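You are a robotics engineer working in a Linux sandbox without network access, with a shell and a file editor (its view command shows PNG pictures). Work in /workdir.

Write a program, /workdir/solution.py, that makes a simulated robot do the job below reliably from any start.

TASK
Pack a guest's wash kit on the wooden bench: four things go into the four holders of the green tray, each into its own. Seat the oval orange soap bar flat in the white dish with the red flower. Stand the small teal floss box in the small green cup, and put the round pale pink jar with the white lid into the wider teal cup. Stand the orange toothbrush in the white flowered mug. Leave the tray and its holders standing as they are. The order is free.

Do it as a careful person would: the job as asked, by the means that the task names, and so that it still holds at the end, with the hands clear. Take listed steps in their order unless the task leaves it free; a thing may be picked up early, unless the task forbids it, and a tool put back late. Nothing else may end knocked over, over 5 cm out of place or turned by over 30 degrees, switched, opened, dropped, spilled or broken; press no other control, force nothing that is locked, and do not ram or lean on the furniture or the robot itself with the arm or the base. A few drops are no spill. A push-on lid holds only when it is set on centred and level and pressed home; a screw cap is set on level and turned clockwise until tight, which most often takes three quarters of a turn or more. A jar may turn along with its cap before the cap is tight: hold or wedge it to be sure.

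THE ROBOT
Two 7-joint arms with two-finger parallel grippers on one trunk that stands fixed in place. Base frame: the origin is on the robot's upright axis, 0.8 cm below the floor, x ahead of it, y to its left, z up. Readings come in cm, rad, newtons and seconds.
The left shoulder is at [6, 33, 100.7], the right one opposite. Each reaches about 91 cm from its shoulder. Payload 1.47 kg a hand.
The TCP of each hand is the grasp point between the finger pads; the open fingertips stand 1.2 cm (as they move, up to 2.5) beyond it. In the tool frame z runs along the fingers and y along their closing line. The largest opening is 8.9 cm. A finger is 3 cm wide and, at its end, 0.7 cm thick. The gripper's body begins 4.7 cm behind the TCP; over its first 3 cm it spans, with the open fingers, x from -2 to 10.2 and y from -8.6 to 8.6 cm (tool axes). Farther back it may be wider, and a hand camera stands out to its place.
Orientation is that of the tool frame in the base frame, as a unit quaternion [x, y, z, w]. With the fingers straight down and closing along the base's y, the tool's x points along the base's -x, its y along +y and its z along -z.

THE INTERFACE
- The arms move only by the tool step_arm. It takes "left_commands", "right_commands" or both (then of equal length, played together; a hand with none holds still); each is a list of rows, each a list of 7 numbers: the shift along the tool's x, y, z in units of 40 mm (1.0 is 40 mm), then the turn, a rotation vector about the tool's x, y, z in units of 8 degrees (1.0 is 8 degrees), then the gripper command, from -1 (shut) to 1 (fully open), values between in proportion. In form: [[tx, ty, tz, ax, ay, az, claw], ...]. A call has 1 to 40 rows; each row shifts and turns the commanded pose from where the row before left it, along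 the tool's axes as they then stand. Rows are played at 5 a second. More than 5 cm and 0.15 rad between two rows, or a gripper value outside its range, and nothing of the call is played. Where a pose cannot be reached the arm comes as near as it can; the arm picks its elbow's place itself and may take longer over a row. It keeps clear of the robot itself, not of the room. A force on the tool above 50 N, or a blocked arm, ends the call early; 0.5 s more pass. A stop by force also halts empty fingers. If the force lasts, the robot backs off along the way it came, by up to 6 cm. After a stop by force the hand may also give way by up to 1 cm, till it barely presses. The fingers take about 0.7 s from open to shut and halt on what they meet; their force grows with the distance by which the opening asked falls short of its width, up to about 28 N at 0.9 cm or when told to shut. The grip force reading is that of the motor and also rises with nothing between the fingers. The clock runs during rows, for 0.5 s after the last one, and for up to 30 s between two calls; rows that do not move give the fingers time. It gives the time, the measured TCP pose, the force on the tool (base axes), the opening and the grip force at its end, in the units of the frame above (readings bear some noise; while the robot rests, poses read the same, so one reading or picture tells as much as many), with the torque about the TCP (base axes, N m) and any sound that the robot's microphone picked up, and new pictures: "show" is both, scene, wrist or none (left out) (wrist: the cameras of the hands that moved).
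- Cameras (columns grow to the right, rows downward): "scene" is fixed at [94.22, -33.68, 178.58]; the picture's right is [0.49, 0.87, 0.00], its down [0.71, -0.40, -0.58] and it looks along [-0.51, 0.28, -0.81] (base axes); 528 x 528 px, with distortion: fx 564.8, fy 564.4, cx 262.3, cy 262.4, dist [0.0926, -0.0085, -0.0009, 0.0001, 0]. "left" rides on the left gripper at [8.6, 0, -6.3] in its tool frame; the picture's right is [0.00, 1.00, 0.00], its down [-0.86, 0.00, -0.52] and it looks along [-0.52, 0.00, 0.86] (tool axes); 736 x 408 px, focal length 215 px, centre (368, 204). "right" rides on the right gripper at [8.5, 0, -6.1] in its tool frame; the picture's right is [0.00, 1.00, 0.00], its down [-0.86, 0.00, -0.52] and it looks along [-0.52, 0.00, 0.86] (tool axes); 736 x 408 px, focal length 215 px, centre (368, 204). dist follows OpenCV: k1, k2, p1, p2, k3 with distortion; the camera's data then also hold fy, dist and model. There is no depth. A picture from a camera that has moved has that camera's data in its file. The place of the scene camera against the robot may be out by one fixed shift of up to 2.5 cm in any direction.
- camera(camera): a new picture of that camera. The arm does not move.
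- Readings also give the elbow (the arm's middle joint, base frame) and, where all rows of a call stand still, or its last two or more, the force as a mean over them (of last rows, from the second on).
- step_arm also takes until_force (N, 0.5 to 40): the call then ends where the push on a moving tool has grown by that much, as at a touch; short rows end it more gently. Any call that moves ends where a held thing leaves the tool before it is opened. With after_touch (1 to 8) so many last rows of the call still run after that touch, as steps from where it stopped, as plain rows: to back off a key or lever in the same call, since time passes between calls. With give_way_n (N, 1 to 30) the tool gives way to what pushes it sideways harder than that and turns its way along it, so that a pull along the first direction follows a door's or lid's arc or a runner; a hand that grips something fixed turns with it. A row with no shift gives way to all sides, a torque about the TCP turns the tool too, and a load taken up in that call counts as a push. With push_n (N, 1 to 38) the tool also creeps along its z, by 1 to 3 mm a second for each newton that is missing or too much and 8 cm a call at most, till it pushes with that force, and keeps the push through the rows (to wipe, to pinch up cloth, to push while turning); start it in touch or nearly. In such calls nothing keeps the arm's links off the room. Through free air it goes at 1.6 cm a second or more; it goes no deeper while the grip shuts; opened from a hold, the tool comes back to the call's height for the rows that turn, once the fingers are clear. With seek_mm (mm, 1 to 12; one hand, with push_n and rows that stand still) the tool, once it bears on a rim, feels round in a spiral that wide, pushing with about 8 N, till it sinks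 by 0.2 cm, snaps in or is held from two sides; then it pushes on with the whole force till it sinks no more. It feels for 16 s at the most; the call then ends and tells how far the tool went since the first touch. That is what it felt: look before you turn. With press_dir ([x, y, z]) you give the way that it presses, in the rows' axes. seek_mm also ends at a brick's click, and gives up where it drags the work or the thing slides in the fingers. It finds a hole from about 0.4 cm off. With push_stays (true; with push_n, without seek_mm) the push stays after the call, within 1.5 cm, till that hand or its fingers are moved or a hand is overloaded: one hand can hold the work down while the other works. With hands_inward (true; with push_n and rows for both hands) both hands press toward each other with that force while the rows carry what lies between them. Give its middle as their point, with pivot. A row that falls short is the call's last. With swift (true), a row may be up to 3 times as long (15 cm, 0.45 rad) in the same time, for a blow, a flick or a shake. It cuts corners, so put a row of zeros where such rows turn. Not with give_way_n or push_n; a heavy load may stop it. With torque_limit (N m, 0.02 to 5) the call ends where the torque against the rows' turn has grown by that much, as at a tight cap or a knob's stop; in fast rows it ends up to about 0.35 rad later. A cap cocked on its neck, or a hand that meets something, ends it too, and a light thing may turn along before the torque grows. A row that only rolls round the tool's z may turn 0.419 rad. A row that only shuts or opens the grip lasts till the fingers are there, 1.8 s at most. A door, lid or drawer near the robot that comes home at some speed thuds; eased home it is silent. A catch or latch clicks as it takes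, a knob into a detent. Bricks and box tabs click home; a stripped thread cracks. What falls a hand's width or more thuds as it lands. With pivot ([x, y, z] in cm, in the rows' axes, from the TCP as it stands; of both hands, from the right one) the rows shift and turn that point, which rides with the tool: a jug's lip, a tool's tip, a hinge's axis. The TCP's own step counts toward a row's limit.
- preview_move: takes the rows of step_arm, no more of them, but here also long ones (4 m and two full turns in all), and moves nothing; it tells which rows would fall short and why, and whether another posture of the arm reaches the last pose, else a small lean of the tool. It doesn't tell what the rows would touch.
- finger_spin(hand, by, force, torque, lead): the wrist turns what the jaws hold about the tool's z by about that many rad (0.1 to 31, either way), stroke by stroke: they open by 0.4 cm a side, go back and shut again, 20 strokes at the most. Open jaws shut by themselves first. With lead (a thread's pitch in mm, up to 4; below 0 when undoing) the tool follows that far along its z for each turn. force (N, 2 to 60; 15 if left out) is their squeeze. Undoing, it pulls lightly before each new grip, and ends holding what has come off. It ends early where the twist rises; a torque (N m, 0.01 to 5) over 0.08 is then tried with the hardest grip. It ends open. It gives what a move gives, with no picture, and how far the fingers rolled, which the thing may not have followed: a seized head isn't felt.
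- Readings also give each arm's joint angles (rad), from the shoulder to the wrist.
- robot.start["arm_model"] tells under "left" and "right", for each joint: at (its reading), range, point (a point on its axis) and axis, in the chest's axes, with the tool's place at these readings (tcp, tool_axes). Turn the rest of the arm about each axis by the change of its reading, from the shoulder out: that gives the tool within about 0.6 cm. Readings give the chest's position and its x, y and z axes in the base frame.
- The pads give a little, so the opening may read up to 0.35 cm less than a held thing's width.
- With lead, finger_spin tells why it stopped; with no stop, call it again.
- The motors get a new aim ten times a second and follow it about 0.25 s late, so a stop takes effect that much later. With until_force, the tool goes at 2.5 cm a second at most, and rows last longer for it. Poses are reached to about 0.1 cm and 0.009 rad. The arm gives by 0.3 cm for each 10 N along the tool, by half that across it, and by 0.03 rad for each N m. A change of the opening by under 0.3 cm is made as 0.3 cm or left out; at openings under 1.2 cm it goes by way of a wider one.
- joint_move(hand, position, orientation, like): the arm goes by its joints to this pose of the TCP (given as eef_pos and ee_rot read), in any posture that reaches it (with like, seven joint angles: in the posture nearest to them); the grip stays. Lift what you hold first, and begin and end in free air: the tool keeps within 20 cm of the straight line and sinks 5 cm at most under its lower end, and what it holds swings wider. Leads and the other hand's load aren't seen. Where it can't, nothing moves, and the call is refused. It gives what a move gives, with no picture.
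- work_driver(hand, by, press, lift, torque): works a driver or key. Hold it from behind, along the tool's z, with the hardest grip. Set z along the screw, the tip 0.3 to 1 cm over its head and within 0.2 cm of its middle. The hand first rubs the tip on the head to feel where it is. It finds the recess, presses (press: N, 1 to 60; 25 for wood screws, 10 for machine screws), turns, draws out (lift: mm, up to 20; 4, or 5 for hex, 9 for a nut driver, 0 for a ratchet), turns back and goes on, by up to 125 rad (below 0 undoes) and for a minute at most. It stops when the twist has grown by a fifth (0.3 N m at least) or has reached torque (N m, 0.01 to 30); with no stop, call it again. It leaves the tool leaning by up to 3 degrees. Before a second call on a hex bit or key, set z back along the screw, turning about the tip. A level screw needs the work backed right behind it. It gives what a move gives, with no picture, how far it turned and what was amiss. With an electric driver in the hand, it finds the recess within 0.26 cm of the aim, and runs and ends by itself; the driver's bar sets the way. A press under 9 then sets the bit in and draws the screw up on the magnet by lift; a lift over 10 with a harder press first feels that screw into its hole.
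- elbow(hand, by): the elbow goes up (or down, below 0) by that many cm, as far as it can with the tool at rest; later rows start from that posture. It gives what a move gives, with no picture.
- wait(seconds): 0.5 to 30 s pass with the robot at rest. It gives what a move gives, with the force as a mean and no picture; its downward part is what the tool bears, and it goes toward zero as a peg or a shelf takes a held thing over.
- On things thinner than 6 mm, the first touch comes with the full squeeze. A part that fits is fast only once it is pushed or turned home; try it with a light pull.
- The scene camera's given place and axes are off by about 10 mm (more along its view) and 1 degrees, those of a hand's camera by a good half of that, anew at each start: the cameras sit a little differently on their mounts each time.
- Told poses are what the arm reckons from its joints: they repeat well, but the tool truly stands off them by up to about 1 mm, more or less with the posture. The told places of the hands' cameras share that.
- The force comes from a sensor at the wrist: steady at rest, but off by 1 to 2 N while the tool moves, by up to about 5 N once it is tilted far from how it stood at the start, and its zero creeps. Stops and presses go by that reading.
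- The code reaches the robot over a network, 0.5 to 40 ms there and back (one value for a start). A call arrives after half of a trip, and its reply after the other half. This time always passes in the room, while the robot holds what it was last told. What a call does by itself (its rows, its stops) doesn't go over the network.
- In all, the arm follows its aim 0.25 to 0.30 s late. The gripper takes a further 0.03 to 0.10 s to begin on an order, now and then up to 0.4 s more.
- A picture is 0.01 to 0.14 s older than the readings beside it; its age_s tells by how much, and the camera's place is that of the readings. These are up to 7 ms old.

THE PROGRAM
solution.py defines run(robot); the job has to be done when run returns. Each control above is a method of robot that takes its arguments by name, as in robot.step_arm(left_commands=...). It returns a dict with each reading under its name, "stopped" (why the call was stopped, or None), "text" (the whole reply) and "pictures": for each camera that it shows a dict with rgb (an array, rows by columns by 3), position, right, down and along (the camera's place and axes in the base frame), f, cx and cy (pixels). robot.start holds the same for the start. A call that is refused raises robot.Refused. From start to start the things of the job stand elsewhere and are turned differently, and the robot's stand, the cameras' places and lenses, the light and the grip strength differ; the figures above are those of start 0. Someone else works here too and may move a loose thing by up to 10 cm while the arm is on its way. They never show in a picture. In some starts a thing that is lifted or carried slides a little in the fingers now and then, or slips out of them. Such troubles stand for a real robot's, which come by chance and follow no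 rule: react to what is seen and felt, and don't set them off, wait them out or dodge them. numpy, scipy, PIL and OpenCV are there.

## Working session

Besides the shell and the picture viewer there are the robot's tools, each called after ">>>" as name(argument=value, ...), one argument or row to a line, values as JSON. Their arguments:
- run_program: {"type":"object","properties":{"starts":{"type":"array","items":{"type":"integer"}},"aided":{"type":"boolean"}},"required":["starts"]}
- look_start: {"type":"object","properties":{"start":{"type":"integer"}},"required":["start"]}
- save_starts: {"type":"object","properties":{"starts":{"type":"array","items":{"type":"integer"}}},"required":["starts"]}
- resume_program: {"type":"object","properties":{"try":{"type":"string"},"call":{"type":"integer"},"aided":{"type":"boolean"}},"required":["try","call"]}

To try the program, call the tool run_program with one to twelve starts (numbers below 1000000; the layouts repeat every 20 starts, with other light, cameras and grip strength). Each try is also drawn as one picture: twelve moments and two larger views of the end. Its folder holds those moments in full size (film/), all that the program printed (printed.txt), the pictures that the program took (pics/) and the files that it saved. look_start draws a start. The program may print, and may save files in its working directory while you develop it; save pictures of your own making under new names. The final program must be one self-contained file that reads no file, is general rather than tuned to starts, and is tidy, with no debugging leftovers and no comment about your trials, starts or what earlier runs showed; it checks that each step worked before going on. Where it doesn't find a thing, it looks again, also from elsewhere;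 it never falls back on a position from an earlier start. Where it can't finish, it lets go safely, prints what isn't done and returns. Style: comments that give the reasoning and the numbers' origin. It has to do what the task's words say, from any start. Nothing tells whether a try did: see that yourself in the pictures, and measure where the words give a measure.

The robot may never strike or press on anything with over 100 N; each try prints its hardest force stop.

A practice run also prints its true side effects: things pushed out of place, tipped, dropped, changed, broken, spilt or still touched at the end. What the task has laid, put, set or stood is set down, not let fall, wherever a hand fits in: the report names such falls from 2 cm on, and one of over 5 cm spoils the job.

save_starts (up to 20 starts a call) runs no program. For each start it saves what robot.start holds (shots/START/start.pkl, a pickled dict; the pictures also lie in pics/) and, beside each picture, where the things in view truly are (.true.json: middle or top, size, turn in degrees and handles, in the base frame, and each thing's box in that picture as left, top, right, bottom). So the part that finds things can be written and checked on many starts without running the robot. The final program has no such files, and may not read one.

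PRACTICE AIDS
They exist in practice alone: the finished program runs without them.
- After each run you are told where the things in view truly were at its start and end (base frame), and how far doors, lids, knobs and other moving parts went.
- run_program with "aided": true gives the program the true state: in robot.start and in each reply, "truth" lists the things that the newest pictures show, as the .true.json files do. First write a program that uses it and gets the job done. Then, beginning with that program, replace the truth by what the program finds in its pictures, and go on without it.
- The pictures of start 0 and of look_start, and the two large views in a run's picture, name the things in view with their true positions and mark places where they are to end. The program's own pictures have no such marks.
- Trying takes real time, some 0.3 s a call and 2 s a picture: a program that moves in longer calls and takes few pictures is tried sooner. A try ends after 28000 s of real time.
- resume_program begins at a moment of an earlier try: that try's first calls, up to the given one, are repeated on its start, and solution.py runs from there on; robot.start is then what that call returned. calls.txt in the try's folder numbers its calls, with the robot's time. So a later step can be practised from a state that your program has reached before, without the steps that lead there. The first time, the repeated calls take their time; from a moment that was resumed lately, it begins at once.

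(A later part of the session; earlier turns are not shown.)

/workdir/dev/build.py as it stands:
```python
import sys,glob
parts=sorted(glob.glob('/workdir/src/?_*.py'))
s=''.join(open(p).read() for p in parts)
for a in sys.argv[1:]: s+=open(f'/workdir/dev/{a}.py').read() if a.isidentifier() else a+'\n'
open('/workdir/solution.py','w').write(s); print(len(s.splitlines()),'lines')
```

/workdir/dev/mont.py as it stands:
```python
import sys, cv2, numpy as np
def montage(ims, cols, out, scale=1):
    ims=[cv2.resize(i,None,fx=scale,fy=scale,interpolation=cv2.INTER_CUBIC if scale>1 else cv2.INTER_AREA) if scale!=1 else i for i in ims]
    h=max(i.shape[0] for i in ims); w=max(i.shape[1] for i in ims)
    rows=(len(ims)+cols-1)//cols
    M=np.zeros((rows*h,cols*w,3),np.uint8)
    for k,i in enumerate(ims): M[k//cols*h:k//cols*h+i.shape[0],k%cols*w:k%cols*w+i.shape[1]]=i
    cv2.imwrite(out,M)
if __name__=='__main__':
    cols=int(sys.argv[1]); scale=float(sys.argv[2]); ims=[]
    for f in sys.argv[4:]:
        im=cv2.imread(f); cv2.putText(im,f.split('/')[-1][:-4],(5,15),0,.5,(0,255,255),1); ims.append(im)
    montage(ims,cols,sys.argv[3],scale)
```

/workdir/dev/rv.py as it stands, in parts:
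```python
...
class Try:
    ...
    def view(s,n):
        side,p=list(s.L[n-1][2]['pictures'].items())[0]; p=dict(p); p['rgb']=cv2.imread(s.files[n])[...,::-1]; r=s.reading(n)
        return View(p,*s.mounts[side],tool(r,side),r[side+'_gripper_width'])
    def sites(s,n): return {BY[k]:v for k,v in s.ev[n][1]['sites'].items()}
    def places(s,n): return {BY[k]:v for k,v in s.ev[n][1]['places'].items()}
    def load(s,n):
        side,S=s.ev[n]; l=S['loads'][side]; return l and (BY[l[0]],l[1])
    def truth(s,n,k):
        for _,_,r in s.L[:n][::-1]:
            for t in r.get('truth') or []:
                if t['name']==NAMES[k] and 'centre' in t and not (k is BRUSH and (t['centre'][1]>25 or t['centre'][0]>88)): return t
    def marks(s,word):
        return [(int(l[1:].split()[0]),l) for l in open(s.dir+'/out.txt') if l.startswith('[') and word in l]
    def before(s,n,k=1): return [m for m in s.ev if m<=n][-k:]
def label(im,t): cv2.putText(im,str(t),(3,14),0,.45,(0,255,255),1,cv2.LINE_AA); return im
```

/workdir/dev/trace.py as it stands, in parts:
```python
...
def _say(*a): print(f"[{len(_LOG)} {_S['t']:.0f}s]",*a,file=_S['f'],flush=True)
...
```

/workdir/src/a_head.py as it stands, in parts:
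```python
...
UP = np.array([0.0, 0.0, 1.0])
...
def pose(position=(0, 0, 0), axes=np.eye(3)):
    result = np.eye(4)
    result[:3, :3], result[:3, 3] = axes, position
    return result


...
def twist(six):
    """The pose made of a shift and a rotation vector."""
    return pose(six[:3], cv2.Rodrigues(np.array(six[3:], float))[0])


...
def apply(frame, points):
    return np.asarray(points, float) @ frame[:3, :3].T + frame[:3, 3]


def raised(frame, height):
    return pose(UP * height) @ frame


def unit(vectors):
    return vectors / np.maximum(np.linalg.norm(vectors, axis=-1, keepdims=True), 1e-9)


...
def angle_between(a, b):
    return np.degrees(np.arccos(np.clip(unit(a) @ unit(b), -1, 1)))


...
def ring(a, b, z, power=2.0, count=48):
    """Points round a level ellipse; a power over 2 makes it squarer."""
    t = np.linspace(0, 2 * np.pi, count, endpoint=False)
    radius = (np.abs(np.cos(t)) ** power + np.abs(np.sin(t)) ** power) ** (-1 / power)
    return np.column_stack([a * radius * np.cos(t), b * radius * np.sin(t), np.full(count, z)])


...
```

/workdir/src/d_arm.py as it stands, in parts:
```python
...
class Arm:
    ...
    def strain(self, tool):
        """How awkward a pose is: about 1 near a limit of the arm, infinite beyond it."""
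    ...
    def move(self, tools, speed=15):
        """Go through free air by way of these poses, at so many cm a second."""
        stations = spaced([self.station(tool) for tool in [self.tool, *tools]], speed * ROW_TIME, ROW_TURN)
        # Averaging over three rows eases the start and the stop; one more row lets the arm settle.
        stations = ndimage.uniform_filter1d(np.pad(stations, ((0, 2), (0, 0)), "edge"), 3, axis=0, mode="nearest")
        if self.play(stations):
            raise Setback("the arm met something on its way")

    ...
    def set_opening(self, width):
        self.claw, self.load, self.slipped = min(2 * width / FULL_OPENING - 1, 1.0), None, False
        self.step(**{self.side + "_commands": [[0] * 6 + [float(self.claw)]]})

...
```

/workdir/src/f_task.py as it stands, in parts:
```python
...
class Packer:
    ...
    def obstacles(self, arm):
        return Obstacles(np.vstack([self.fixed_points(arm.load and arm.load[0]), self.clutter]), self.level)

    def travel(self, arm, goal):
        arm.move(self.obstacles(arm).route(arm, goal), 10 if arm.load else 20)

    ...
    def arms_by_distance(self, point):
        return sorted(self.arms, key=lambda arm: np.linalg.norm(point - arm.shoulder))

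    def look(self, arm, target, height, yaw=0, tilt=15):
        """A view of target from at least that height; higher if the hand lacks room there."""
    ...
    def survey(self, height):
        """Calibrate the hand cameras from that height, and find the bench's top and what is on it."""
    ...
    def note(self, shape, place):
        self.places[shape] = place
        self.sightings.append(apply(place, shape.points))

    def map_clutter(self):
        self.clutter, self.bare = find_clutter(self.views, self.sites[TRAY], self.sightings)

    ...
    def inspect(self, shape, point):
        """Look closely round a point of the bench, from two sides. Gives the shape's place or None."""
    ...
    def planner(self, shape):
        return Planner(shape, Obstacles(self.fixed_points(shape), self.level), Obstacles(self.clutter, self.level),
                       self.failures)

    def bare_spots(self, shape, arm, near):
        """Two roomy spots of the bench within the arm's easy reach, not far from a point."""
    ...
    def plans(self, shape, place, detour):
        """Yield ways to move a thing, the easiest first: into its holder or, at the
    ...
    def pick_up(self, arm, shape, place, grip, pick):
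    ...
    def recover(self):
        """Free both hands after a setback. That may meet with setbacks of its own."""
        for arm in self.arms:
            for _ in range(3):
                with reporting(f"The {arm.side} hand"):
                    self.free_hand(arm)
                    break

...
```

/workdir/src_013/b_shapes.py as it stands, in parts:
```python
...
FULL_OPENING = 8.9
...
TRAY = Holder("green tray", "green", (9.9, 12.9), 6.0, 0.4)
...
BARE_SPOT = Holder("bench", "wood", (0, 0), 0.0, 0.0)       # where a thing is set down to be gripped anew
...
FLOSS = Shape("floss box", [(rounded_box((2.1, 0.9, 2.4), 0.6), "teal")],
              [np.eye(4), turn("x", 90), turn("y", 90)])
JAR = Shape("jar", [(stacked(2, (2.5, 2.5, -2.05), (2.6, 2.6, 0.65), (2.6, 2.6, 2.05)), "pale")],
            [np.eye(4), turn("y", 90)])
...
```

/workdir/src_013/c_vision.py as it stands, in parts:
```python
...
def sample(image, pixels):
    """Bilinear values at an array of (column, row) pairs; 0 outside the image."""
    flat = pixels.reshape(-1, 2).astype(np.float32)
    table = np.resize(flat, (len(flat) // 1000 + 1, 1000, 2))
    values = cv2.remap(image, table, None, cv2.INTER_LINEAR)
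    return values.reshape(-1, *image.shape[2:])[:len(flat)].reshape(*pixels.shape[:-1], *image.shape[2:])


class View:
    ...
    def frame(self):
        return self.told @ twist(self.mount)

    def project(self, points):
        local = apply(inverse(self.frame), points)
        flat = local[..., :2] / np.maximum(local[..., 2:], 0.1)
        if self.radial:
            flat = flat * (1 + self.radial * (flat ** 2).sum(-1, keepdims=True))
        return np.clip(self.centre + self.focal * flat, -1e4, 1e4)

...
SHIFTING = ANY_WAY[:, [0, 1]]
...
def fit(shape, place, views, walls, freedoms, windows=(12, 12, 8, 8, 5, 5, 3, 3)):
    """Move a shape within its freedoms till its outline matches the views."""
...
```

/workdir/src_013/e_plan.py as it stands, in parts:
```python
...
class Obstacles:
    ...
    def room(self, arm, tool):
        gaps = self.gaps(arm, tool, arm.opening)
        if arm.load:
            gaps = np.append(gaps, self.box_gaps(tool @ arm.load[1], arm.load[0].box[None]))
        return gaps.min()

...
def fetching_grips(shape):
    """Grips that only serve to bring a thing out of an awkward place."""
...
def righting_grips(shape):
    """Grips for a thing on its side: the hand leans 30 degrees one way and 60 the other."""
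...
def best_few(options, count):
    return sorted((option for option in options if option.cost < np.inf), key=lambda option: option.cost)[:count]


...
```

>>> run_program(
  starts=[103,104,105,106,110,115,119,121],
)

```text
start 103: the program ran to its end; ended at 306 s after 188 calls; force stops 0; side effects: none; picture: runs/014_start103/film.png
truly, at the start (base frame, cm): dental floss box middle [68.2, -22.4, 88.3], turned -165.0 degrees; dosing cup top [55.8, -4.6, 86.8], turned -91.0 degrees; honey soap bar middle [76.9, 31.4, 87.4], turned -40.0 degrees; flower dish top [56.9, 7.8, 86.9], turned -1.0 degrees; lip balm jar middle [55.6, 25.9, 87.7], turned -91.0 degrees; mixing cup middle [66.9, 8.8, 89.8], turned -91.0 degrees; toothbrush middle [54.5, -34.6, 86.7], turned 148.0 degrees; rose mug top [65.8, -4.7, 86.9], turned -91.0 degrees; lip balm jar lid middle [55.6, 25.9, 89.2], turned -91.0 degrees; flowered soap dish middle [56.9, 7.8, 87.4], turned -1.0 degrees; dosing cup middle [55.8, -4.6, 89.3], turned -91.0 degrees; peg tray middle [61.4, 2.8, 88.9], turned -91.0 degrees; flowered tooth mug middle [65.8, -4.7, 91.5], turned -91.0 degrees
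truly, at the end (base frame, cm): dental floss box middle [55.8, -4.5, 89.2], turned -135.0 degrees; dosing cup top [55.8, -4.6, 86.8], turned -91.0 degrees; honey soap bar middle [57.0, 7.9, 88.4], turned -91.0 degrees; flower dish top [56.9, 7.8, 86.9], turned -1.0 degrees; lip balm jar middle [66.9, 8.7, 88.6], turned -99.0 degrees; mixing cup middle [66.9, 8.7, 89.8], turned -91.0 degrees; toothbrush middle [67.0, -6.0, 95.8], turned -41.0 degrees; rose mug top [65.8, -4.7, 86.9], turned -91.0 degrees; toothbrush middle [56.4, 51.1, 86.4], turned -91.0 degrees; dosing cup middle [55.8, -4.6, 89.3], turned -91.0 degrees; flowered tooth mug middle [65.8, -4.7, 91.5], turned -91.0 degrees; flowered soap dish middle [56.9, 7.8, 87.4], turned -1.0 degrees; comb middle [82.0, 44.6, 86.1], turned -96.0 degrees; lip balm jar lid middle [66.9, 8.7, 90.1], turned -99.0 degrees; open tin of wood wax middle [77.9, 59.2, 87.0], turned -91.0 degrees; wax spatula middle [83.1, -30.9, 86.0], turned -95.0 degrees
truly, parts that move: left bench top drawer slides from 0 (shut) to 343 (open) mm: 0 at the start, 0 to 0 on the way, 0 at the end; battery tester bay spring contact slides from 0 (shut) to 3 (open) mm: -0 at the start, -0 to -0 on the way, -0 at the end; battery tester switch turns from -7 (shut) to 7 (open) degrees: -7 at the start, -7 to -7 on the way, -7 at the end; ultraviolet steriliser start button slides from 0 (shut) to 3 (open) mm: -0 at the start, -0 to -0 on the way, -0 at the end
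The toothbrush: it is no longer where it was seen.
Done: the jar is in the teal cup.
Done: the soap bar is in the flowered dish.
Done: the floss box is in the green cup.
Done: the toothbrush is in the flowered mug.

start 104: the program ran to its end; ended at 300 s after 184 calls; force stops 0; side effects: none; picture: runs/014_start104/film.png
truly, at the start (base frame, cm): dental floss box middle [43.6, -18.4, 88.8], turned 95.0 degrees; dosing cup top [49.6, -8.7, 87.3], turned -92.0 degrees; honey soap bar middle [58.4, 35.4, 87.9], turned 99.0 degrees; flower dish top [51.1, 3.8, 87.4], turned -2.0 degrees; lip balm jar middle [50.3, 21.8, 88.2], turned -92.0 degrees; mixing cup middle [61.1, 4.4, 90.3], turned -92.0 degrees; toothbrush middle [49.5, -27.8, 87.2], turned 97.0 degrees; rose mug top [59.6, -9.1, 87.4], turned -92.0 degrees; dosing cup middle [49.6, -8.7, 89.8], turned -92.0 degrees; lip balm jar lid middle [50.3, 21.8, 89.7], turned -92.0 degrees; flowered tooth mug middle [59.6, -9.1, 92.0], turned -92.0 degrees; peg tray middle [55.4, -1.4, 89.4], turned -92.0 degrees; flowered soap dish middle [51.1, 3.8, 87.9], turned -2.0 degrees
truly, at the end (base frame, cm): dental floss box middle [49.4, -8.6, 89.7], turned 45.0 degrees; dosing cup top [49.5, -8.7, 87.3], turned -92.0 degrees; honey soap bar middle [51.1, 3.9, 88.9], turned 86.0 degrees; flower dish top [51.1, 3.8, 87.4], turned -2.0 degrees; lip balm jar middle [61.2, 4.4, 89.1], turned -110.0 degrees; mixing cup middle [61.1, 4.4, 90.3], turned -93.0 degrees; toothbrush middle [61.0, -8.2, 96.3], turned 30.0 degrees; toothbrush middle [51.9, 47.0, 86.9], turned -92.0 degrees; dosing cup middle [49.5, -8.7, 89.8], turned -92.0 degrees; flowered tooth mug middle [59.6, -9.1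, 92.0], turned -92.0 degrees; flowered soap dish middle [51.1, 3.8, 87.9], turned -2.0 degrees; wax spatula middle [76.0, -35.8, 86.5], turned -96.0 degrees; lip balm jar lid middle [61.2, 4.4, 90.6], turned -110.0 degrees; comb middle [77.3, 39.7, 86.6], turned -97.0 degrees; open tin of wood wax middle [73.6, 54.4, 87.5], turned -92.0 degrees; blush brush middle [79.6, -43.9, 87.7], turned -87.0 degrees
truly, parts that move: left bench top drawer slides from 0 (shut) to 343 (open) mm: 0 at the start, 0 to 0 on the way, 0 at the end; battery tester switch turns from -7 (shut) to 7 (open) degrees: -7 at the start, -7 to -7 on the way, -7 at the end; ultraviolet steriliser start button slides from 0 (shut) to 3 (open) mm: -0 at the start, -0 to -0 on the way, -0 at the end; battery tester bay spring contact slides from 0 (shut) to 3 (open) mm: -0 at the start, -0 to -0 on the way, -0 at the end
The soap bar: it is no longer where it was seen.
Done: the jar is in the teal cup.
Done: the soap bar is in the flowered dish.
Done: the floss box is in the green cup.
Done: the toothbrush is in the flowered mug.

start 105: the program ran to its end; ended at 277 s after 167 calls; force stops 0; side effects: none; picture: runs/014_start105/film.png
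truly, at the start (base frame, cm): dental floss box middle [61.5, -28.1, 88.2], turned -23.0 degrees; dosing cup top [50.9, -5.3, 86.7], turned -94.0 degrees; honey soap bar middle [64.9, 34.7, 87.3], turned 56.0 degrees; flower dish top [52.7, 7.1, 86.8], turned -4.0 degrees; lip balm jar middle [52.3, 25.2, 87.7], turned -94.0 degrees; mixing cup middle [62.8, 7.5, 89.8], turned -94.0 degrees; toothbrush middle [53.4, -47.4, 86.6], turned -139.0 degrees; rose mug top [60.9, -5.9, 86.8], turned -94.0 degrees; lip balm jar lid middle [52.3, 25.2, 89.2], turned -94.0 degrees; flowered soap dish middle [52.7, 7.1, 87.4], turned -4.0 degrees; dosing cup middle [50.9, -5.3, 89.3], turned -94.0 degrees; peg tray middle [56.9, 1.8, 88.8], turned -94.0 degrees; flowered tooth mug middle [60.9, -5.9, 91.5], turned -94.0 degrees
truly, at the end (base frame, cm): dental floss box middle [50.9, -5.2, 89.2], turned 43.0 degrees; dosing cup top [50.9, -5.2, 86.7], turned -95.0 degrees; honey soap bar middle [52.8, 7.3, 88.3], turned 85.0 degrees; flower dish top [52.7, 7.1, 86.8], turned -4.0 degrees; lip balm jar middle [62.8, 7.5, 88.6], turned -112.0 degrees; mixing cup middle [62.7, 7.5, 89.8], turned -94.0 degrees; toothbrush middle [61.7, -7.4, 95.8], turned -62.0 degrees; rose mug top [60.9, -5.9, 86.8], turned -94.0 degrees; toothbrush middle [54.4, 50.3, 86.4], turned -94.0 degrees; dosing cup middle [50.9, -5.2, 89.3], turned -95.0 degrees; flowered tooth mug middle [60.9, -5.9, 91.5], turned -94.0 degrees; flowered soap dish middle [52.7, 7.1, 87.4], turned -4.0 degrees; wax spatula middle [76.8, -33.0, 86.0], turned -98.0 degrees; lip balm jar lid middle [62.8, 7.5, 90.1], turned -112.0 degrees; blush brush middle [80.2, -41.1, 87.2], turned -89.0 degrees; comb middle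 [79.7, 42.5, 86.0], turned -99.0 degrees
truly, parts that move: left bench top drawer slides from 0 (shut) to 343 (open) mm: 0 at the start, 0 to 0 on the way, 0 at the end; battery tester bay spring contact slides from 0 (shut) to 3 (open) mm: -0 at the start, -0 to -0 on the way, -0 at the end; battery tester switch turns from -7 (shut) to 7 (open) degrees: -7 at the start, -7 to -7 on the way, -7 at the end; right bench top drawer slides from 0 (shut) to 343 (open) mm: 0 at the start, 0 to 0 on the way, 0 at the end
Done: the jar is in the teal cup.
Done: the soap bar is in the flowered dish.
Done: the floss box is in the green cup.
Done: the toothbrush is in the flowered mug.

start 106: the program ran to its end; ended at 308 s after 191 calls; force stops 0; side effects: none; picture: runs/014_start106/film.png
truly, at the start (base frame, cm): dental floss box middle [52.5, -39.7, 87.7], turned 177.0 degrees; dosing cup top [56.3, -6.1, 86.2], turned -94.0 degrees; honey soap bar middle [84.7, 13.3, 86.8], turned -113.0 degrees; flower dish top [58.1, 6.3, 86.3], turned -4.0 degrees; lip balm jar middle [57.9, 24.4, 87.2], turned -94.0 degrees; mixing cup middle [68.2, 6.6, 89.2], turned -94.0 degrees; toothbrush middle [69.2, -22.8, 86.1], turned 12.0 degrees; rose mug top [66.3, -6.8, 86.3], turned -94.0 degrees; dosing cup middle [56.3, -6.1, 88.7], turned -94.0 degrees; lip balm jar lid middle [57.9, 24.4, 88.7], turned -94.0 degrees; flowered soap dish middle [58.1, 6.3, 86.9], turned -4.0 degrees; flowered tooth mug middle [66.3, -6.8, 91.0], turned -94.0 degrees
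truly, at the end (base frame, cm): dental floss box middle [56.3, -6.1, 88.7], turned -135.0 degrees; dosing cup top [56.3, -6.1, 86.2], turned -94.0 degrees; honey soap bar middle [58.1, 6.3, 87.8], turned -95.0 degrees; flower dish top [58.1, 6.3, 86.3], turned -4.0 degrees; mixing cup middle [68.8, 6.9, 89.2], turned -93.0 degrees; toothbrush middle [67.8, -6.0, 95.3], turned 31.0 degrees; rose mug top [66.3, -6.8, 86.3], turned -94.0 degrees; toothbrush middle [60.1, 49.5, 85.9], turned -94.0 degrees; dosing cup middle [56.3, -6.1, 88.7], turned -94.0 degrees; flowered tooth mug middle [66.3, -6.8, 91.0], turned -94.0 degrees; flowered soap dish middle [58.1, 6.3, 86.9], turned -4.0 degrees; wax spatula middle [81.9, -33.9, 85.5], turned -98.0 degrees; blush brush middle [85.3, -42.1, 86.7], turned -89.0 degrees; lip balm jar lid middle [68.8, 6.9, 89.6], turned -89.0 degrees; comb middle [85.3, 41.5, 85.5], turned -99.0 degrees; rinsing beaker middle [83.9, -19.5, 90.3], turned -94.0 degrees
truly, parts that move: left bench top drawer slides from 0 (shut) to 343 (open) mm: 0 at the start, 0 to 0 on the way, 0 at the end; battery tester switch turns from -7 (shut) to 7 (open) degrees: -7 at the start, -7 to -7 on the way, -7 at the end; battery tester bay spring contact slides from 0 (shut) to 3 (open) mm: -0 at the start, -0 to -0 on the way, -0 at the end
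Done: the jar is in the teal cup.
Done: the soap bar is in the flowered dish.
Done: the floss box is in the green cup.
Done: the toothbrush is in the flowered mug.

start 110: the program ran to its end; ended at 342 s after 200 calls; force stops 0; side effects: none; picture: runs/014_start110/film.png
truly, at the start (base frame, cm): dental floss box middle [29.3, -34.6, 88.6], turned 43.0 degrees; dosing cup top [31.7, -5.5, 87.1], turned -91.0 degrees; honey soap bar middle [39.4, 44.8, 87.7], turned 16.0 degrees; flower dish top [33.0, 6.9, 87.2], turned -1.0 degrees; lip balm jar middle [32.0, 25.0, 88.1], turned -91.0 degrees; mixing cup middle [43.1, 7.7, 90.2], turned -91.0 degrees; toothbrush middle [43.5, -49.7, 87.0], turned 3.0 degrees; lip balm jar lid middle [32.0, 25.0, 89.6], turned -91.0 degrees; flowered soap dish middle [33.0, 6.9, 87.8], turned -1.0 degrees; peg tray middle [37.4, 1.8, 89.2], turned -91.0 degrees; flowered tooth mug middle [41.7, -5.8, 91.9], turned -91.0 degrees; dosing cup middle [31.7, -5.5, 89.7], turned -91.0 degrees; measuring jug middle [58.9, -3.4, 92.3], turned -81.0 degrees; rinsing beaker middle [60.0, -17.7, 91.3], turned -91.0 degrees; battery middle [64.6, 10.7, 88.8], turned -91.0 degrees; battery middle [64.6, 7.5, 88.8], turned -91.0 degrees
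truly, at the end (base frame, cm): dental floss box middle [31.9, -5.4, 89.6], turned 45.0 degrees; dosing cup top [31.8, -5.4, 87.1], turned -91.0 degrees; honey soap bar middle [33.0, 7.0, 88.7], turned -91.0 degrees; flower dish top [33.0, 6.9, 87.2], turned -1.0 degrees; lip balm jar middle [43.2, 7.7, 89.0], turned -78.0 degrees; mixing cup middle [43.2, 7.7, 90.2], turned -92.0 degrees; toothbrush middle [43.6, -6.1, 96.1], turned -14.0 degrees; toothbrush middle [33.1, 50.1, 86.8], turned -91.0 degrees; dosing cup middle [31.8, -5.4, 89.7], turned -91.0 degrees; flowered tooth mug middle [41.7, -5.8, 91.9], turned -91.0 degrees; flowered soap dish middle [33.0, 6.9, 87.8], turned -1.0 degrees; lip balm jar lid middle [43.2, 7.7, 90.5], turned -78.0 degrees; comb middle [58.6, 43.3, 86.4], turned -96.0 degrees; wax spatula middle [58.6, -32.2, 86.4], turned -95.0 degrees; open tin of wood wax middle [54.7, 57.9, 87.3], turned -91.0 degrees; blush brush middle [62.4, -40.2, 87.6], turned -86.0 degrees
truly, parts that move: left bench top drawer slides from 0 (shut) to 343 (open) mm: 0 at the start, 0 to 0 on the way, 0 at the end; battery tester bay spring contact slides from 0 (shut) to 3 (open) mm: -0 at the start, -0 to -0 on the way, -0 at the end; battery tester switch turns from -7 (shut) to 7 (open) degrees: -7 at the start, -7 to -7 on the way, -7 at the end; wax warmer dial turns from 0 (shut) to 180 (open) degrees: 0 at the start, 0 to 0 on the way, 0 at the end; brush washer button button slides from 0 (shut) to 3 (open) mm: -0 at the start, -0 to -0 on the way, -0 at the end
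The toothbrush: it slipped from the fingers.
The toothbrush: it slipped from the fingers.
Done: the jar is in the teal cup.
Done: the soap bar is in the flowered dish.
Done: the floss box is in the green cup.
Done: the toothbrush is in the flowered mug.

start 115: the program ran to its end; ended at 276 s after 166 calls; force stops 0; side effects: none; picture: runs/014_start115/film.png
truly, at the start (base frame, cm): dental floss box middle [67.1, -22.7, 88.5], turned 89.0 degrees; dosing cup top [55.9, -7.8, 87.0], turned -92.0 degrees; honey soap bar middle [77.4, 11.4, 87.6], turned 120.0 degrees; flower dish top [57.3, 4.6, 87.1], turned -2.0 degrees; lip balm jar middle [56.4, 22.7, 87.9], turned -92.0 degrees; mixing cup middle [67.4, 5.3, 90.0], turned -92.0 degrees; toothbrush middle [57.9, -42.0, 86.9], turned 14.0 degrees; rose mug top [65.9, -8.2, 87.1], turned -92.0 degrees; lip balm jar lid middle [56.4, 22.7, 89.4], turned -92.0 degrees; flowered soap dish middle [57.3, 4.6, 87.6], turned -2.0 degrees; dosing cup middle [55.9, -7.8, 89.5], turned -92.0 degrees; peg tray middle [61.7, -0.5, 89.1], turned -92.0 degrees
truly, at the end (base frame, cm): dental floss box middle [55.9, -7.9, 89.4], turned -135.0 degrees; dosing cup top [55.9, -7.9, 87.0], turned -92.0 degrees; honey soap bar middle [57.4, 4.6, 88.6], turned 87.0 degrees; flower dish top [57.3, 4.6, 87.1], turned -2.0 degrees; lip balm jar middle [67.9, 5.7, 88.8], turned -80.0 degrees; mixing cup middle [67.9, 5.7, 90.0], turned -92.0 degrees; toothbrush middle [67.4, -7.3, 96.0], turned 31.0 degrees; rose mug top [65.9, -8.2, 87.1], turned -92.0 degrees; toothbrush middle [57.8, 47.8, 86.7], turned -92.0 degrees; dosing cup middle [55.9, -7.9, 89.5], turned -92.0 degrees; flowered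 tooth mug middle [65.9, -8.2, 91.7], turned -92.0 degrees; flowered soap dish middle [57.3, 4.6, 87.6], turned -2.0 degrees; lip balm jar lid middle [67.9, 5.7, 90.3], turned -80.0 degrees; wax spatula middle [82.6, -34.7, 86.2], turned -96.0 degrees; comb middle [83.2, 40.8, 86.3], turned -97.0 degrees; open tin of wood wax middle [79.5, 55.4, 87.2], turned -92.0 degrees
truly, parts that move: left bench top drawer slides from 0 (shut) to 343 (open) mm: 0 at the start, 0 to 0 on the way, 0 at the end; battery tester switch turns from -7 (shut) to 7 (open) degrees: -7 at the start, -7 to -7 on the way, -7 at the end; battery tester bay spring contact slides from 0 (shut) to 3 (open) mm: -0 at the start, -0 to -0 on the way, -0 at the end; right bench top drawer slides from 0 (shut) to 343 (open) mm: 0 at the start, 0 to 0 on the way, 0 at the end
Done: the jar is in the teal cup.
Done: the soap bar is in the flowered dish.
Done: the floss box is in the green cup.
Done: the toothbrush is in the flowered mug.

start 119: the program ran to its end; ended at 283 s after 168 calls; force stops 0; side effects: none; picture: runs/014_start119/film.png
truly, at the start (base frame, cm): dental floss box middle [49.4, -17.5, 89.0], turned -37.0 degrees; dosing cup top [55.9, -1.5, 87.5], turned -89.0 degrees; honey soap bar middle [67.0, 41.7, 88.1], turned -136.0 degrees; flower dish top [56.6, 11.0, 87.6], turned 1.0 degrees; lip balm jar middle [54.7, 29.0, 88.5], turned -89.0 degrees; mixing cup middle [66.6, 12.3, 90.6], turned -89.0 degrees; toothbrush middle [68.9, -40.1, 87.4], turned 15.0 degrees; rose mug top [65.9, -1.3, 87.6], turned -89.0 degrees; lip balm jar lid middle [54.7, 29.0, 90.0], turned -89.0 degrees; flowered soap dish middle [56.6, 11.0, 88.2], turned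 1.0 degrees; peg tray middle [61.2, 6.1, 89.6], turned -89.0 degrees; dosing cup middle [55.9, -1.5, 90.1], turned -89.0 degrees; flowered tooth mug middle [65.9, -1.3, 92.3], turned -89.0 degrees
truly, at the end (base frame, cm): dental floss box middle [55.8, -1.4, 89.9], turned 45.0 degrees; dosing cup top [55.9, -1.4, 87.5], turned -89.0 degrees; honey soap bar middle [56.8, 11.0, 89.1], turned -91.0 degrees; flower dish top [56.6, 11.0, 87.6], turned 1.0 degrees; mixing cup middle [66.5, 12.2, 90.6], turned -89.0 degrees; toothbrush middle [67.4, -0.5, 96.6], turned 31.0 degrees; rose mug top [65.9, -1.3, 87.6], turned -89.0 degrees; toothbrush middle [54.7, 54.2, 87.2], turned -89.0 degrees; dosing cup middle [55.9, -1.4, 90.1], turned -89.0 degrees; flowered tooth mug middle [65.9, -1.3, 92.3], turned -89.0 degrees; comb middle [80.5, 48.6, 86.8], turned -94.0 degrees; flowered soap dish middle [56.6, 11.0, 88.2], turned 1.0 degrees; open tin of wood wax middle [76.0, 63.0, 87.7], turned -89.0 degrees; lip balm jar lid middle [66.5, 12.2, 90.9], turned -95.0 degrees; wax spatula middle [83.9, -26.9, 86.8], turned -93.0 degrees; left bench top drawer middle [65.8, 61.3, 74.2], slid to 0.0 (shut 0.0, open 34.3)
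truly, parts that move: left bench top drawer slides from 0 (shut) to 343 (open) mm: 0 at the start, 0 to 0 on the way, 0 at the end; battery tester switch turns from -7 (shut) to 7 (open) degrees: -7 at the start, -7 to -7 on the way, -7 at the end; wax warmer dial turns from 0 (shut) to 180 (open) degrees: 0 at the start, 0 to 0 on the way, 0 at the end; brush washer button button slides from 0 (shut) to 3 (open) mm: -0 at the start, -0 to -0 on the way, -0 at the end
Done: the jar is in the teal cup.
Done: the soap bar is in the flowered dish.
Done: the floss box is in the green cup.
Done: the toothbrush is in the flowered mug.

start 121: the program ran to its end; ended at 339 s after 208 calls; force stops 0; side effects: none; picture: runs/014_start121/film.png
truly, at the start (base frame, cm): dental floss box middle [69.9, -17.3, 88.5], turned 163.0 degrees; dosing cup top [49.8, -1.9, 87.0], turned -91.0 degrees; honey soap bar middle [44.0, 43.0, 87.6], turned 90.0 degrees; flower dish top [51.1, 10.5, 87.1], turned -1.0 degrees; lip balm jar middle [50.0, 28.6, 87.9], turned -91.0 degrees; mixing cup middle [61.1, 11.3, 90.0], turned -91.0 degrees; toothbrush middle [60.8, -34.2, 86.9], turned -148.0 degrees; rose mug top [59.8, -2.2, 87.1], turned -91.0 degrees; dosing cup middle [49.8, -1.9, 89.5], turned -91.0 degrees; lip balm jar lid middle [50.0, 28.6, 89.4], turned -91.0 degrees; flowered soap dish middle [51.1, 10.5, 87.6], turned -1.0 degrees; flowered tooth mug middle [59.8, -2.2, 91.7], turned -91.0 degrees; peg tray middle [55.5, 5.4, 89.1], turned -91.0 degrees
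truly, at the end (base frame, cm): dental floss box middle [49.9, -2.0, 89.4], turned -136.0 degrees; dosing cup top [49.9, -2.0, 87.0], turned -92.0 degrees; honey soap bar middle [51.2, 10.5, 88.6], turned 88.0 degrees; flower dish top [51.1, 10.5, 87.1], turned -1.0 degrees; lip balm jar middle [61.2, 11.3, 88.8], turned -95.0 degrees; mixing cup middle [61.1, 11.3, 90.0], turned -91.0 degrees; toothbrush middle [59.3, -0.2, 96.5], turned 105.0 degrees; rose mug top [59.8, -2.2, 87.1], turned -91.0 degrees; toothbrush middle [51.2, 53.7, 86.6], turned -91.0 degrees; dosing cup middle [49.9, -2.0, 89.5], turned -92.0 degrees; flowered tooth mug middle [59.8, -2.2, 91.7], turned -91.0 degrees; flowered soap dish middle [51.1, 10.5, 87.6], turned -1.0 degrees; lip balm jar lid middle [61.2, 11.3, 90.3], turned -95.0 degrees; comb middle [76.7, 46.9, 86.3], turned -96.0 degrees; wax spatula middle [76.7, -28.6, 86.2], turned -95.0 degrees; open tin of wood wax middle [72.8, 61.5, 87.2], turned -91.0 degrees
truly, parts that move: left bench top drawer slides from 0 (shut) to 343 (open) mm: 0 at the start, 0 to 0 on the way, 0 at the end; battery tester bay spring contact slides from 0 (shut) to 3 (open) mm: -0 at the start, -0 to -0 on the way, -0 at the end; battery tester switch turns from -7 (shut) to 7 (open) degrees: -7 at the start, -7 to -7 on the way, -7 at the end
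The soap bar: it is no longer where it was seen.
The floss box: it slipped from the fingers.
The toothbrush: it slipped from the fingers.
Done: the jar is in the teal cup.
Done: the soap bar is in the flowered dish.
Done: the floss box is in the green cup.
Done: the toothbrush is in the flowered mug.
```

View /workdir/runs/014_start121/film.png

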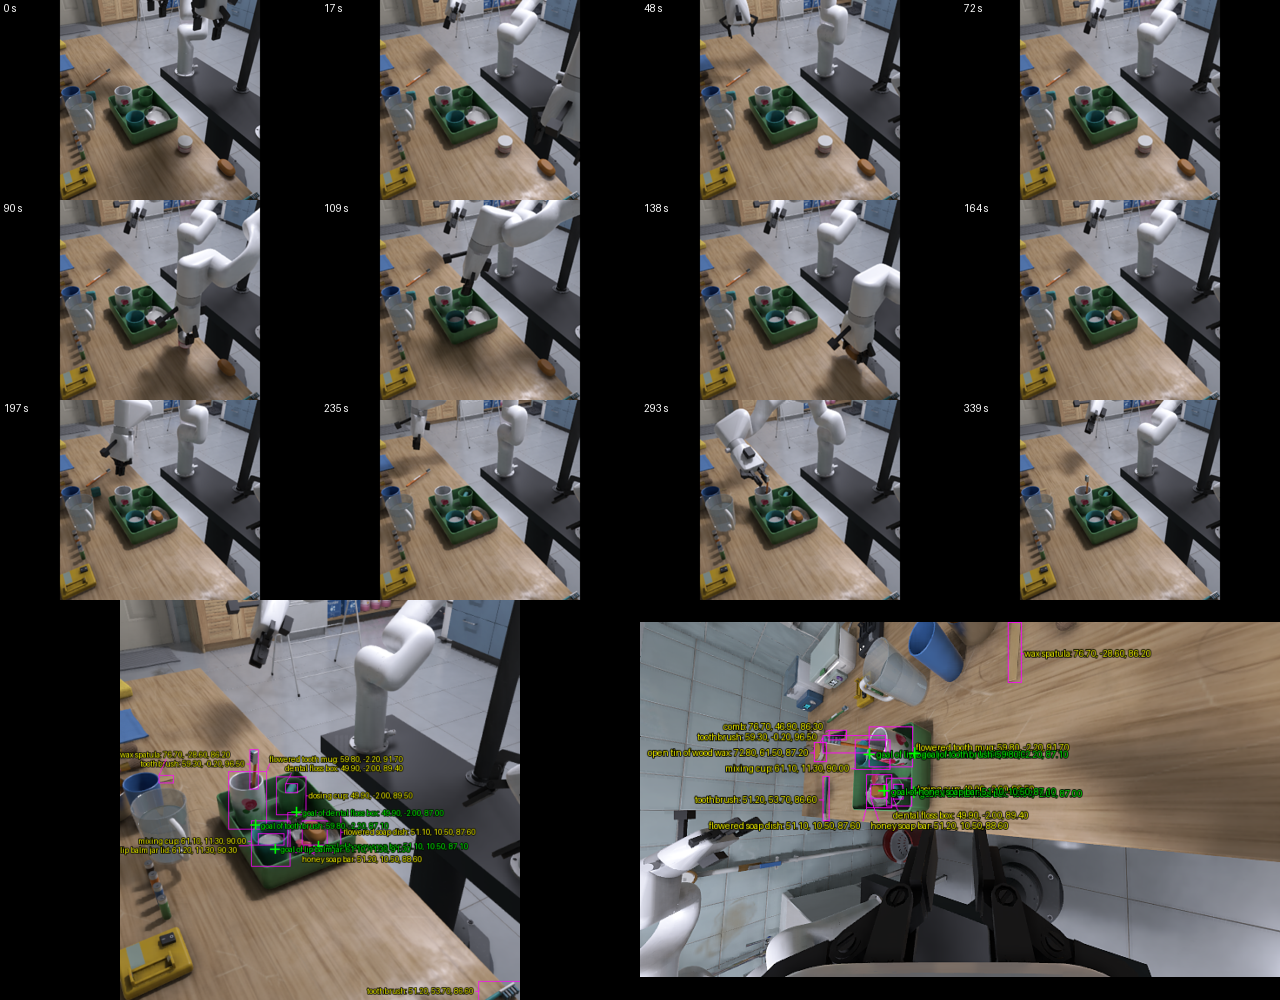

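```bash
cd /workdir && cp solution.py solution_014.py && grep -n -B4 "left the tool" runs/014_start1{10,21}/calls.txt | cut -c1-200 | sed 's/runs.014_//' | head -40
```

```text
(no output)
```

```bash
cd /workdir/dev && cat > t1.py <<'E'
from rv import *
np.set_printoptions(precision=2,suppress=True); ims=[]
def faces(v,X,sh):
    # unrolled side
    R=ring(2.1,0.9,0,5,200); d=np.append(0,np.cumsum(np.linalg.norm(np.diff(R,axis=0),axis=1))); t=np.linspace(0,d[-1],200)
    R=np.column_stack([np.interp(t,d,R[:,k]) for k in range(3)]); N=unit(np.cross(np.gradient(R,axis=0),UP))
    P=R[None]+np.linspace(2.4,-2.4,96)[:,None,None]*UP; W=apply(X,P)
    ok=((N@X[:3,:3].T)*unit(v.frame[:3,3]-W)).sum(-1)>0.15
    return np.uint8(np.clip(sample(v.rgb,v.project(W))[...,::-1]*1.4,0,255)*ok[...,None])
for run,st in ((12,100),(12,107),(12,108),(12,111),(13,123),(13,132),(13,129),(13,120),(13,125),(13,138)):
    T=Try(run,st); M=T.marks('search floss')[1:]
    for n,l in (M if run==13 else M[:1]):
        t=T.truth(n,FLOSS)
        if run==13 and t['tilt']<5: continue
        V=[T.view(m) for m in T.before(n,2)]; S=T.sites(n); nxt=[m for m in T.ev if m>n][:2]; X=T.places(nxt[0])[FLOSS]
        print(T.tag,n,l.strip()[:120],{k:t[k] for k in t if k not in('name','box')} if len(ims)==0 else t['tilt'])
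        for v in V+[T.view(m) for m in nxt]:
            ims.append(label(faces(v,fit(FLOSS,X,[v],S,SHIFTING),FLOSS).copy(),f'{st} {t["tilt"]}'))
montage(ims,4,'/workdir/view/a.png')
E
python t1.py
```

```text
12/100 107 [107 187s] search floss box 0.99 [ 54.8  -34.22  88.29] err [ 0.1  -0.12  0.09] dyaw -1 tilt 0 {'centre': [54.7, -34.1, 88.2], 'size': [4.2, 1.8, 4.8], 'yaw': 118.0, 'tilt': 0, 'foot_top_z': [85.8, 90.6]}
12/107 90 [90 158s] search floss box 0.97 [ 64.34 -13.25  89.03] err [ 0.04 -0.05  0.03] dyaw 4 tilt 0 0
12/108 90 [90 162s] search floss box 0.97 [ 43.88 -19.83  88.63] err [-0.02 -0.03  0.03] dyaw -0 tilt 0 0
12/111 90 [90 159s] search floss box 0.98 [ 63.39 -31.97  88.08] err [-0.01 -0.07 -0.02] dyaw 3 tilt 0 0
13/123 132 [132 214s] search floss box 0.92 [ 61.46 -13.8   88.25] err [-0.04 -0.    0.05] dyaw -88 tilt 90 90
13/123 155 [155 255s] search floss box 0.99 [ 59.08 -23.18  88.55] err [-0.02  0.02  0.05] dyaw 3 tilt 180 180
13/132 124 [124 212s] search floss box 0.97 [62.23 -7.19 87.87] err [-0.07  0.01 -0.03] dyaw 0 tilt 90 90
13/132 147 [147 251s] search floss box 0.96 [ 62.36 -15.84  89.37] err [-0.04 -0.04 -0.03] dyaw 1 tilt 180 180
```

View /workdir/view/a.png

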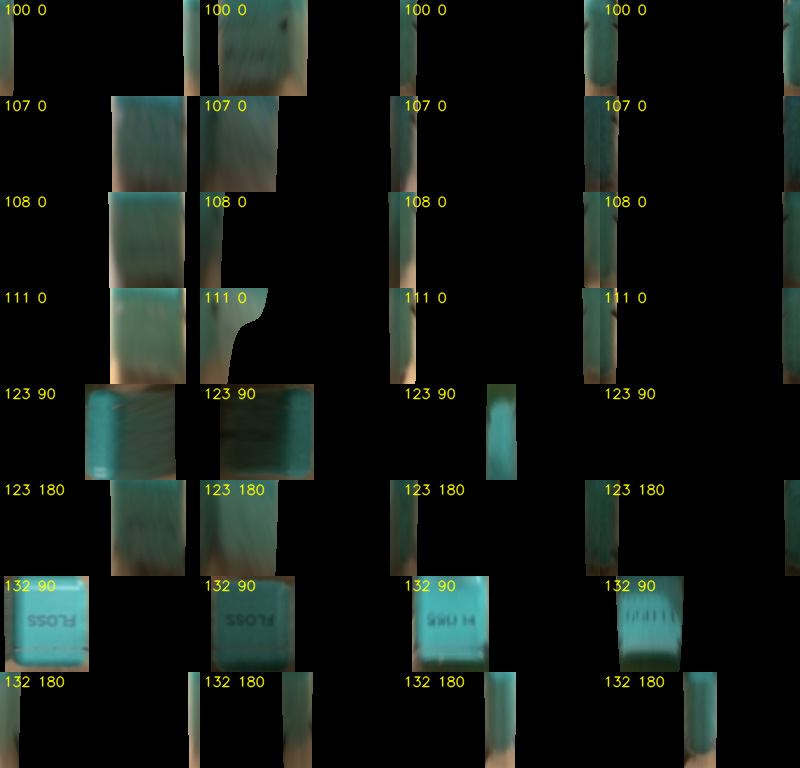

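```bash
cd /workdir/dev && cat probe.py replay.py; cat lg.py; head -3 ../runs/013_start123/calls.txt; sed -n 128,135p ../runs/013_start123/calls.txt | cut -c1-150
```

```text
def run(robot):
    np.set_printoptions(precision=2,suppress=True)
    def cup(r): return [t for t in r['truth'] if t['name']=='dosing cup' and 'centre' in t][0]
    a=Arm(robot,'right'); c=cup(robot.start); rim=c['centre'][2]+3.0
    b=Arm(robot,'left'); b.move([pose((30,35,120))@pointing_down(0)])
    a.set_opening(1.8); print(a.opening)
    for yaw in (45,5):
        at=lambda d: pose((*c['centre'][:2],rim-d+2.5))@pointing_down(yaw)
        a.move([at(-12),at(-2)])
        for d in (0.6,1.0,1.4,1.7,2.0,2.3,2.65):
            a.move([at(d)],5); out=[]
            for ax in (1,0):
                P=[]
                for s in (1,-1):
                    a.move([at(d)@pose(np.eye(3)[ax]*s*1.2)],2); P.append((np.array(cup(a.readings)['centre'])-a.tool[:3,3])@a.tool[:3,ax])
                out.append(round(float(P[1]-P[0]),2)); a.move([at(d)@pose(np.eye(3)[ax]*(P[1]-P[0])/2),at(d)],2)
            print(yaw,d,'play y,x',out,cup(a.readings)['centre'],cup(a.readings)['tilt'])
        a.move([at(-3)],5); c=cup(a.readings)
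from rv import *
import importlib.util
class Done(BaseException): pass
class Replay:
    class Refused(Exception): pass
    def __init__(s,T,stop):
        s.T=T; s.n=0; s.stop=stop; s.start=dict(T.start,pictures={})
        for c in ('scene','left','right'):
            s.start['pictures'][c]=dict(json.load(open(f'{T.dir}/pics/000_{c}.json')),rgb=cv2.imread(f'{T.dir}/pics/000_{c}.png')[...,::-1])
    def __getattr__(s,name):
        def f(**k):
            s.n+=1
            if s.n>s.stop: raise Done
            n,_,r=s.T.L[s.n-1]; assert n==name,(s.n,n,name); r=dict(r)
            r['pictures']={c:dict(p,rgb=cv2.imread(s.T.files[s.n])[...,::-1]) for c,p in r['pictures'].items()}; return r
        return f
def replay(T,stop):
    sp=importlib.util.spec_from_file_location('old',T.dir+'/solution.py'); old=importlib.util.module_from_spec(sp); sp.loader.exec_module(old)
    old._S['f']=open('/tmp/replay.txt','w')
    try: old._run(Replay(T,stop))
    except Done: pass
    return old,old._S['P']
import pickle,glob,sys,numpy as np,cv2
sys.path.insert(0,'/workdir/dev')
from mont import montage
np.set_printoptions(precision=2,suppress=True,linewidth=170)
def load(run,st): return pickle.load(open(f'/workdir/runs/{int(run):03d}_start{st}/log.pkl','rb'))[:2]
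def pics(run,st):
    s,L=load(run,st); out=[]; last=s
    for i,(n,k,r) in enumerate(L):
        if 'time_s' in r: last=r
        for c,p in (r.get('pictures') or {}).items(): out.append((i+1,c,p,last,r))
    return out
def truth(run,st):
    s,L=load(run,st); T={}
    for r in [s]+[x[2] for x in L]:
        for t in r.get('truth') or []:
            if 'centre' in t and 'size' in t and not (t['name']=='toothbrush' and (t['size'][0]<10 or t['centre'][1]>25)): T[t['name']]=t
    return T
def bgr(p): return np.array(p['rgb'])[:,:,::-1].copy()
1 8.2 s step_arm
2 16.2 s step_arm
3 16.2 s camera
128 209.8 s step_arm
129 212.4 s step_arm
130 212.4 s camera
131 214.3 s step_arm
132 214.3 s camera
133 215.6 s preview_move
134 216.5 s step_arm
135 223.1 s step_arm
```

```bash
cd /workdir && cat > dev/gather.py <<'E'


def _gather(robot):
    P=Packer(robot); P.survey(30); g=np.random.default_rng(int(P.level*1000))
    for sh in (FLOSS,JAR):
      for k in range(4 if sh is FLOSS else 3):
        try:
            X=P.inspect(sh,np.array(_T[_NAMES[sh]]['centre']))
            if X is None: break
            P.note(sh,X); a=P.arms_by_distance(X[:3,3])[0]; a.set_opening(FULL_OPENING)
            for yaw,tilt in ((0,22),(-60,0),(60,0)): P.look(a,X[:3,3],11,yaw,tilt)
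            _say('CLOSE',sh.name,_T[_NAMES[sh]]['tilt'],_T[_NAMES[sh]]['yaw'])
            if k==(3 if sh is FLOSS else 2): break
            P.map_clutter(); spot=pose(apply(P.sites[TRAY],(6,34*a.sign,0))); spot=next(P.bare_spots(sh,a,spot[:3,3]))
            grips=fetching_grips(sh)+(righting_grips(sh) if abs(X[2,2])<.9 else [])
            p=best_few(P.planner(sh).plans([a],X,grips,BARE_SPOT,spot),1)[0]
            P.pick_up(a,sh,X,p.grip,p.pick); P.travel(a,raised(p.ending.way[0],3))
            t=a.tool; now=t@a.load[1]
            for _ in range(300):
                q=pose(t[:3,3])@twist([0,0,0,*g.normal(0,.6,2),0])@pose(axes=t[:3,:3])
                if a.strain(q)<3 and angle_between((q@a.load[1])[:3,2],UP)>(35 if sh is FLOSS else 65) and P.obstacles(a).room(a,q)>1.5: break
            else: q=t
            a.move([q]); a.set_opening(a.opening+2.5); a.move([raised(a.tool,6)]); a.view(); P.places.pop(sh)
        except (Setback,IndexError) as e: _say('trouble',repr(e)); P.recover()
_run=_gather
E
python dev/build.py trace gather
```

```text
1542 lines
```

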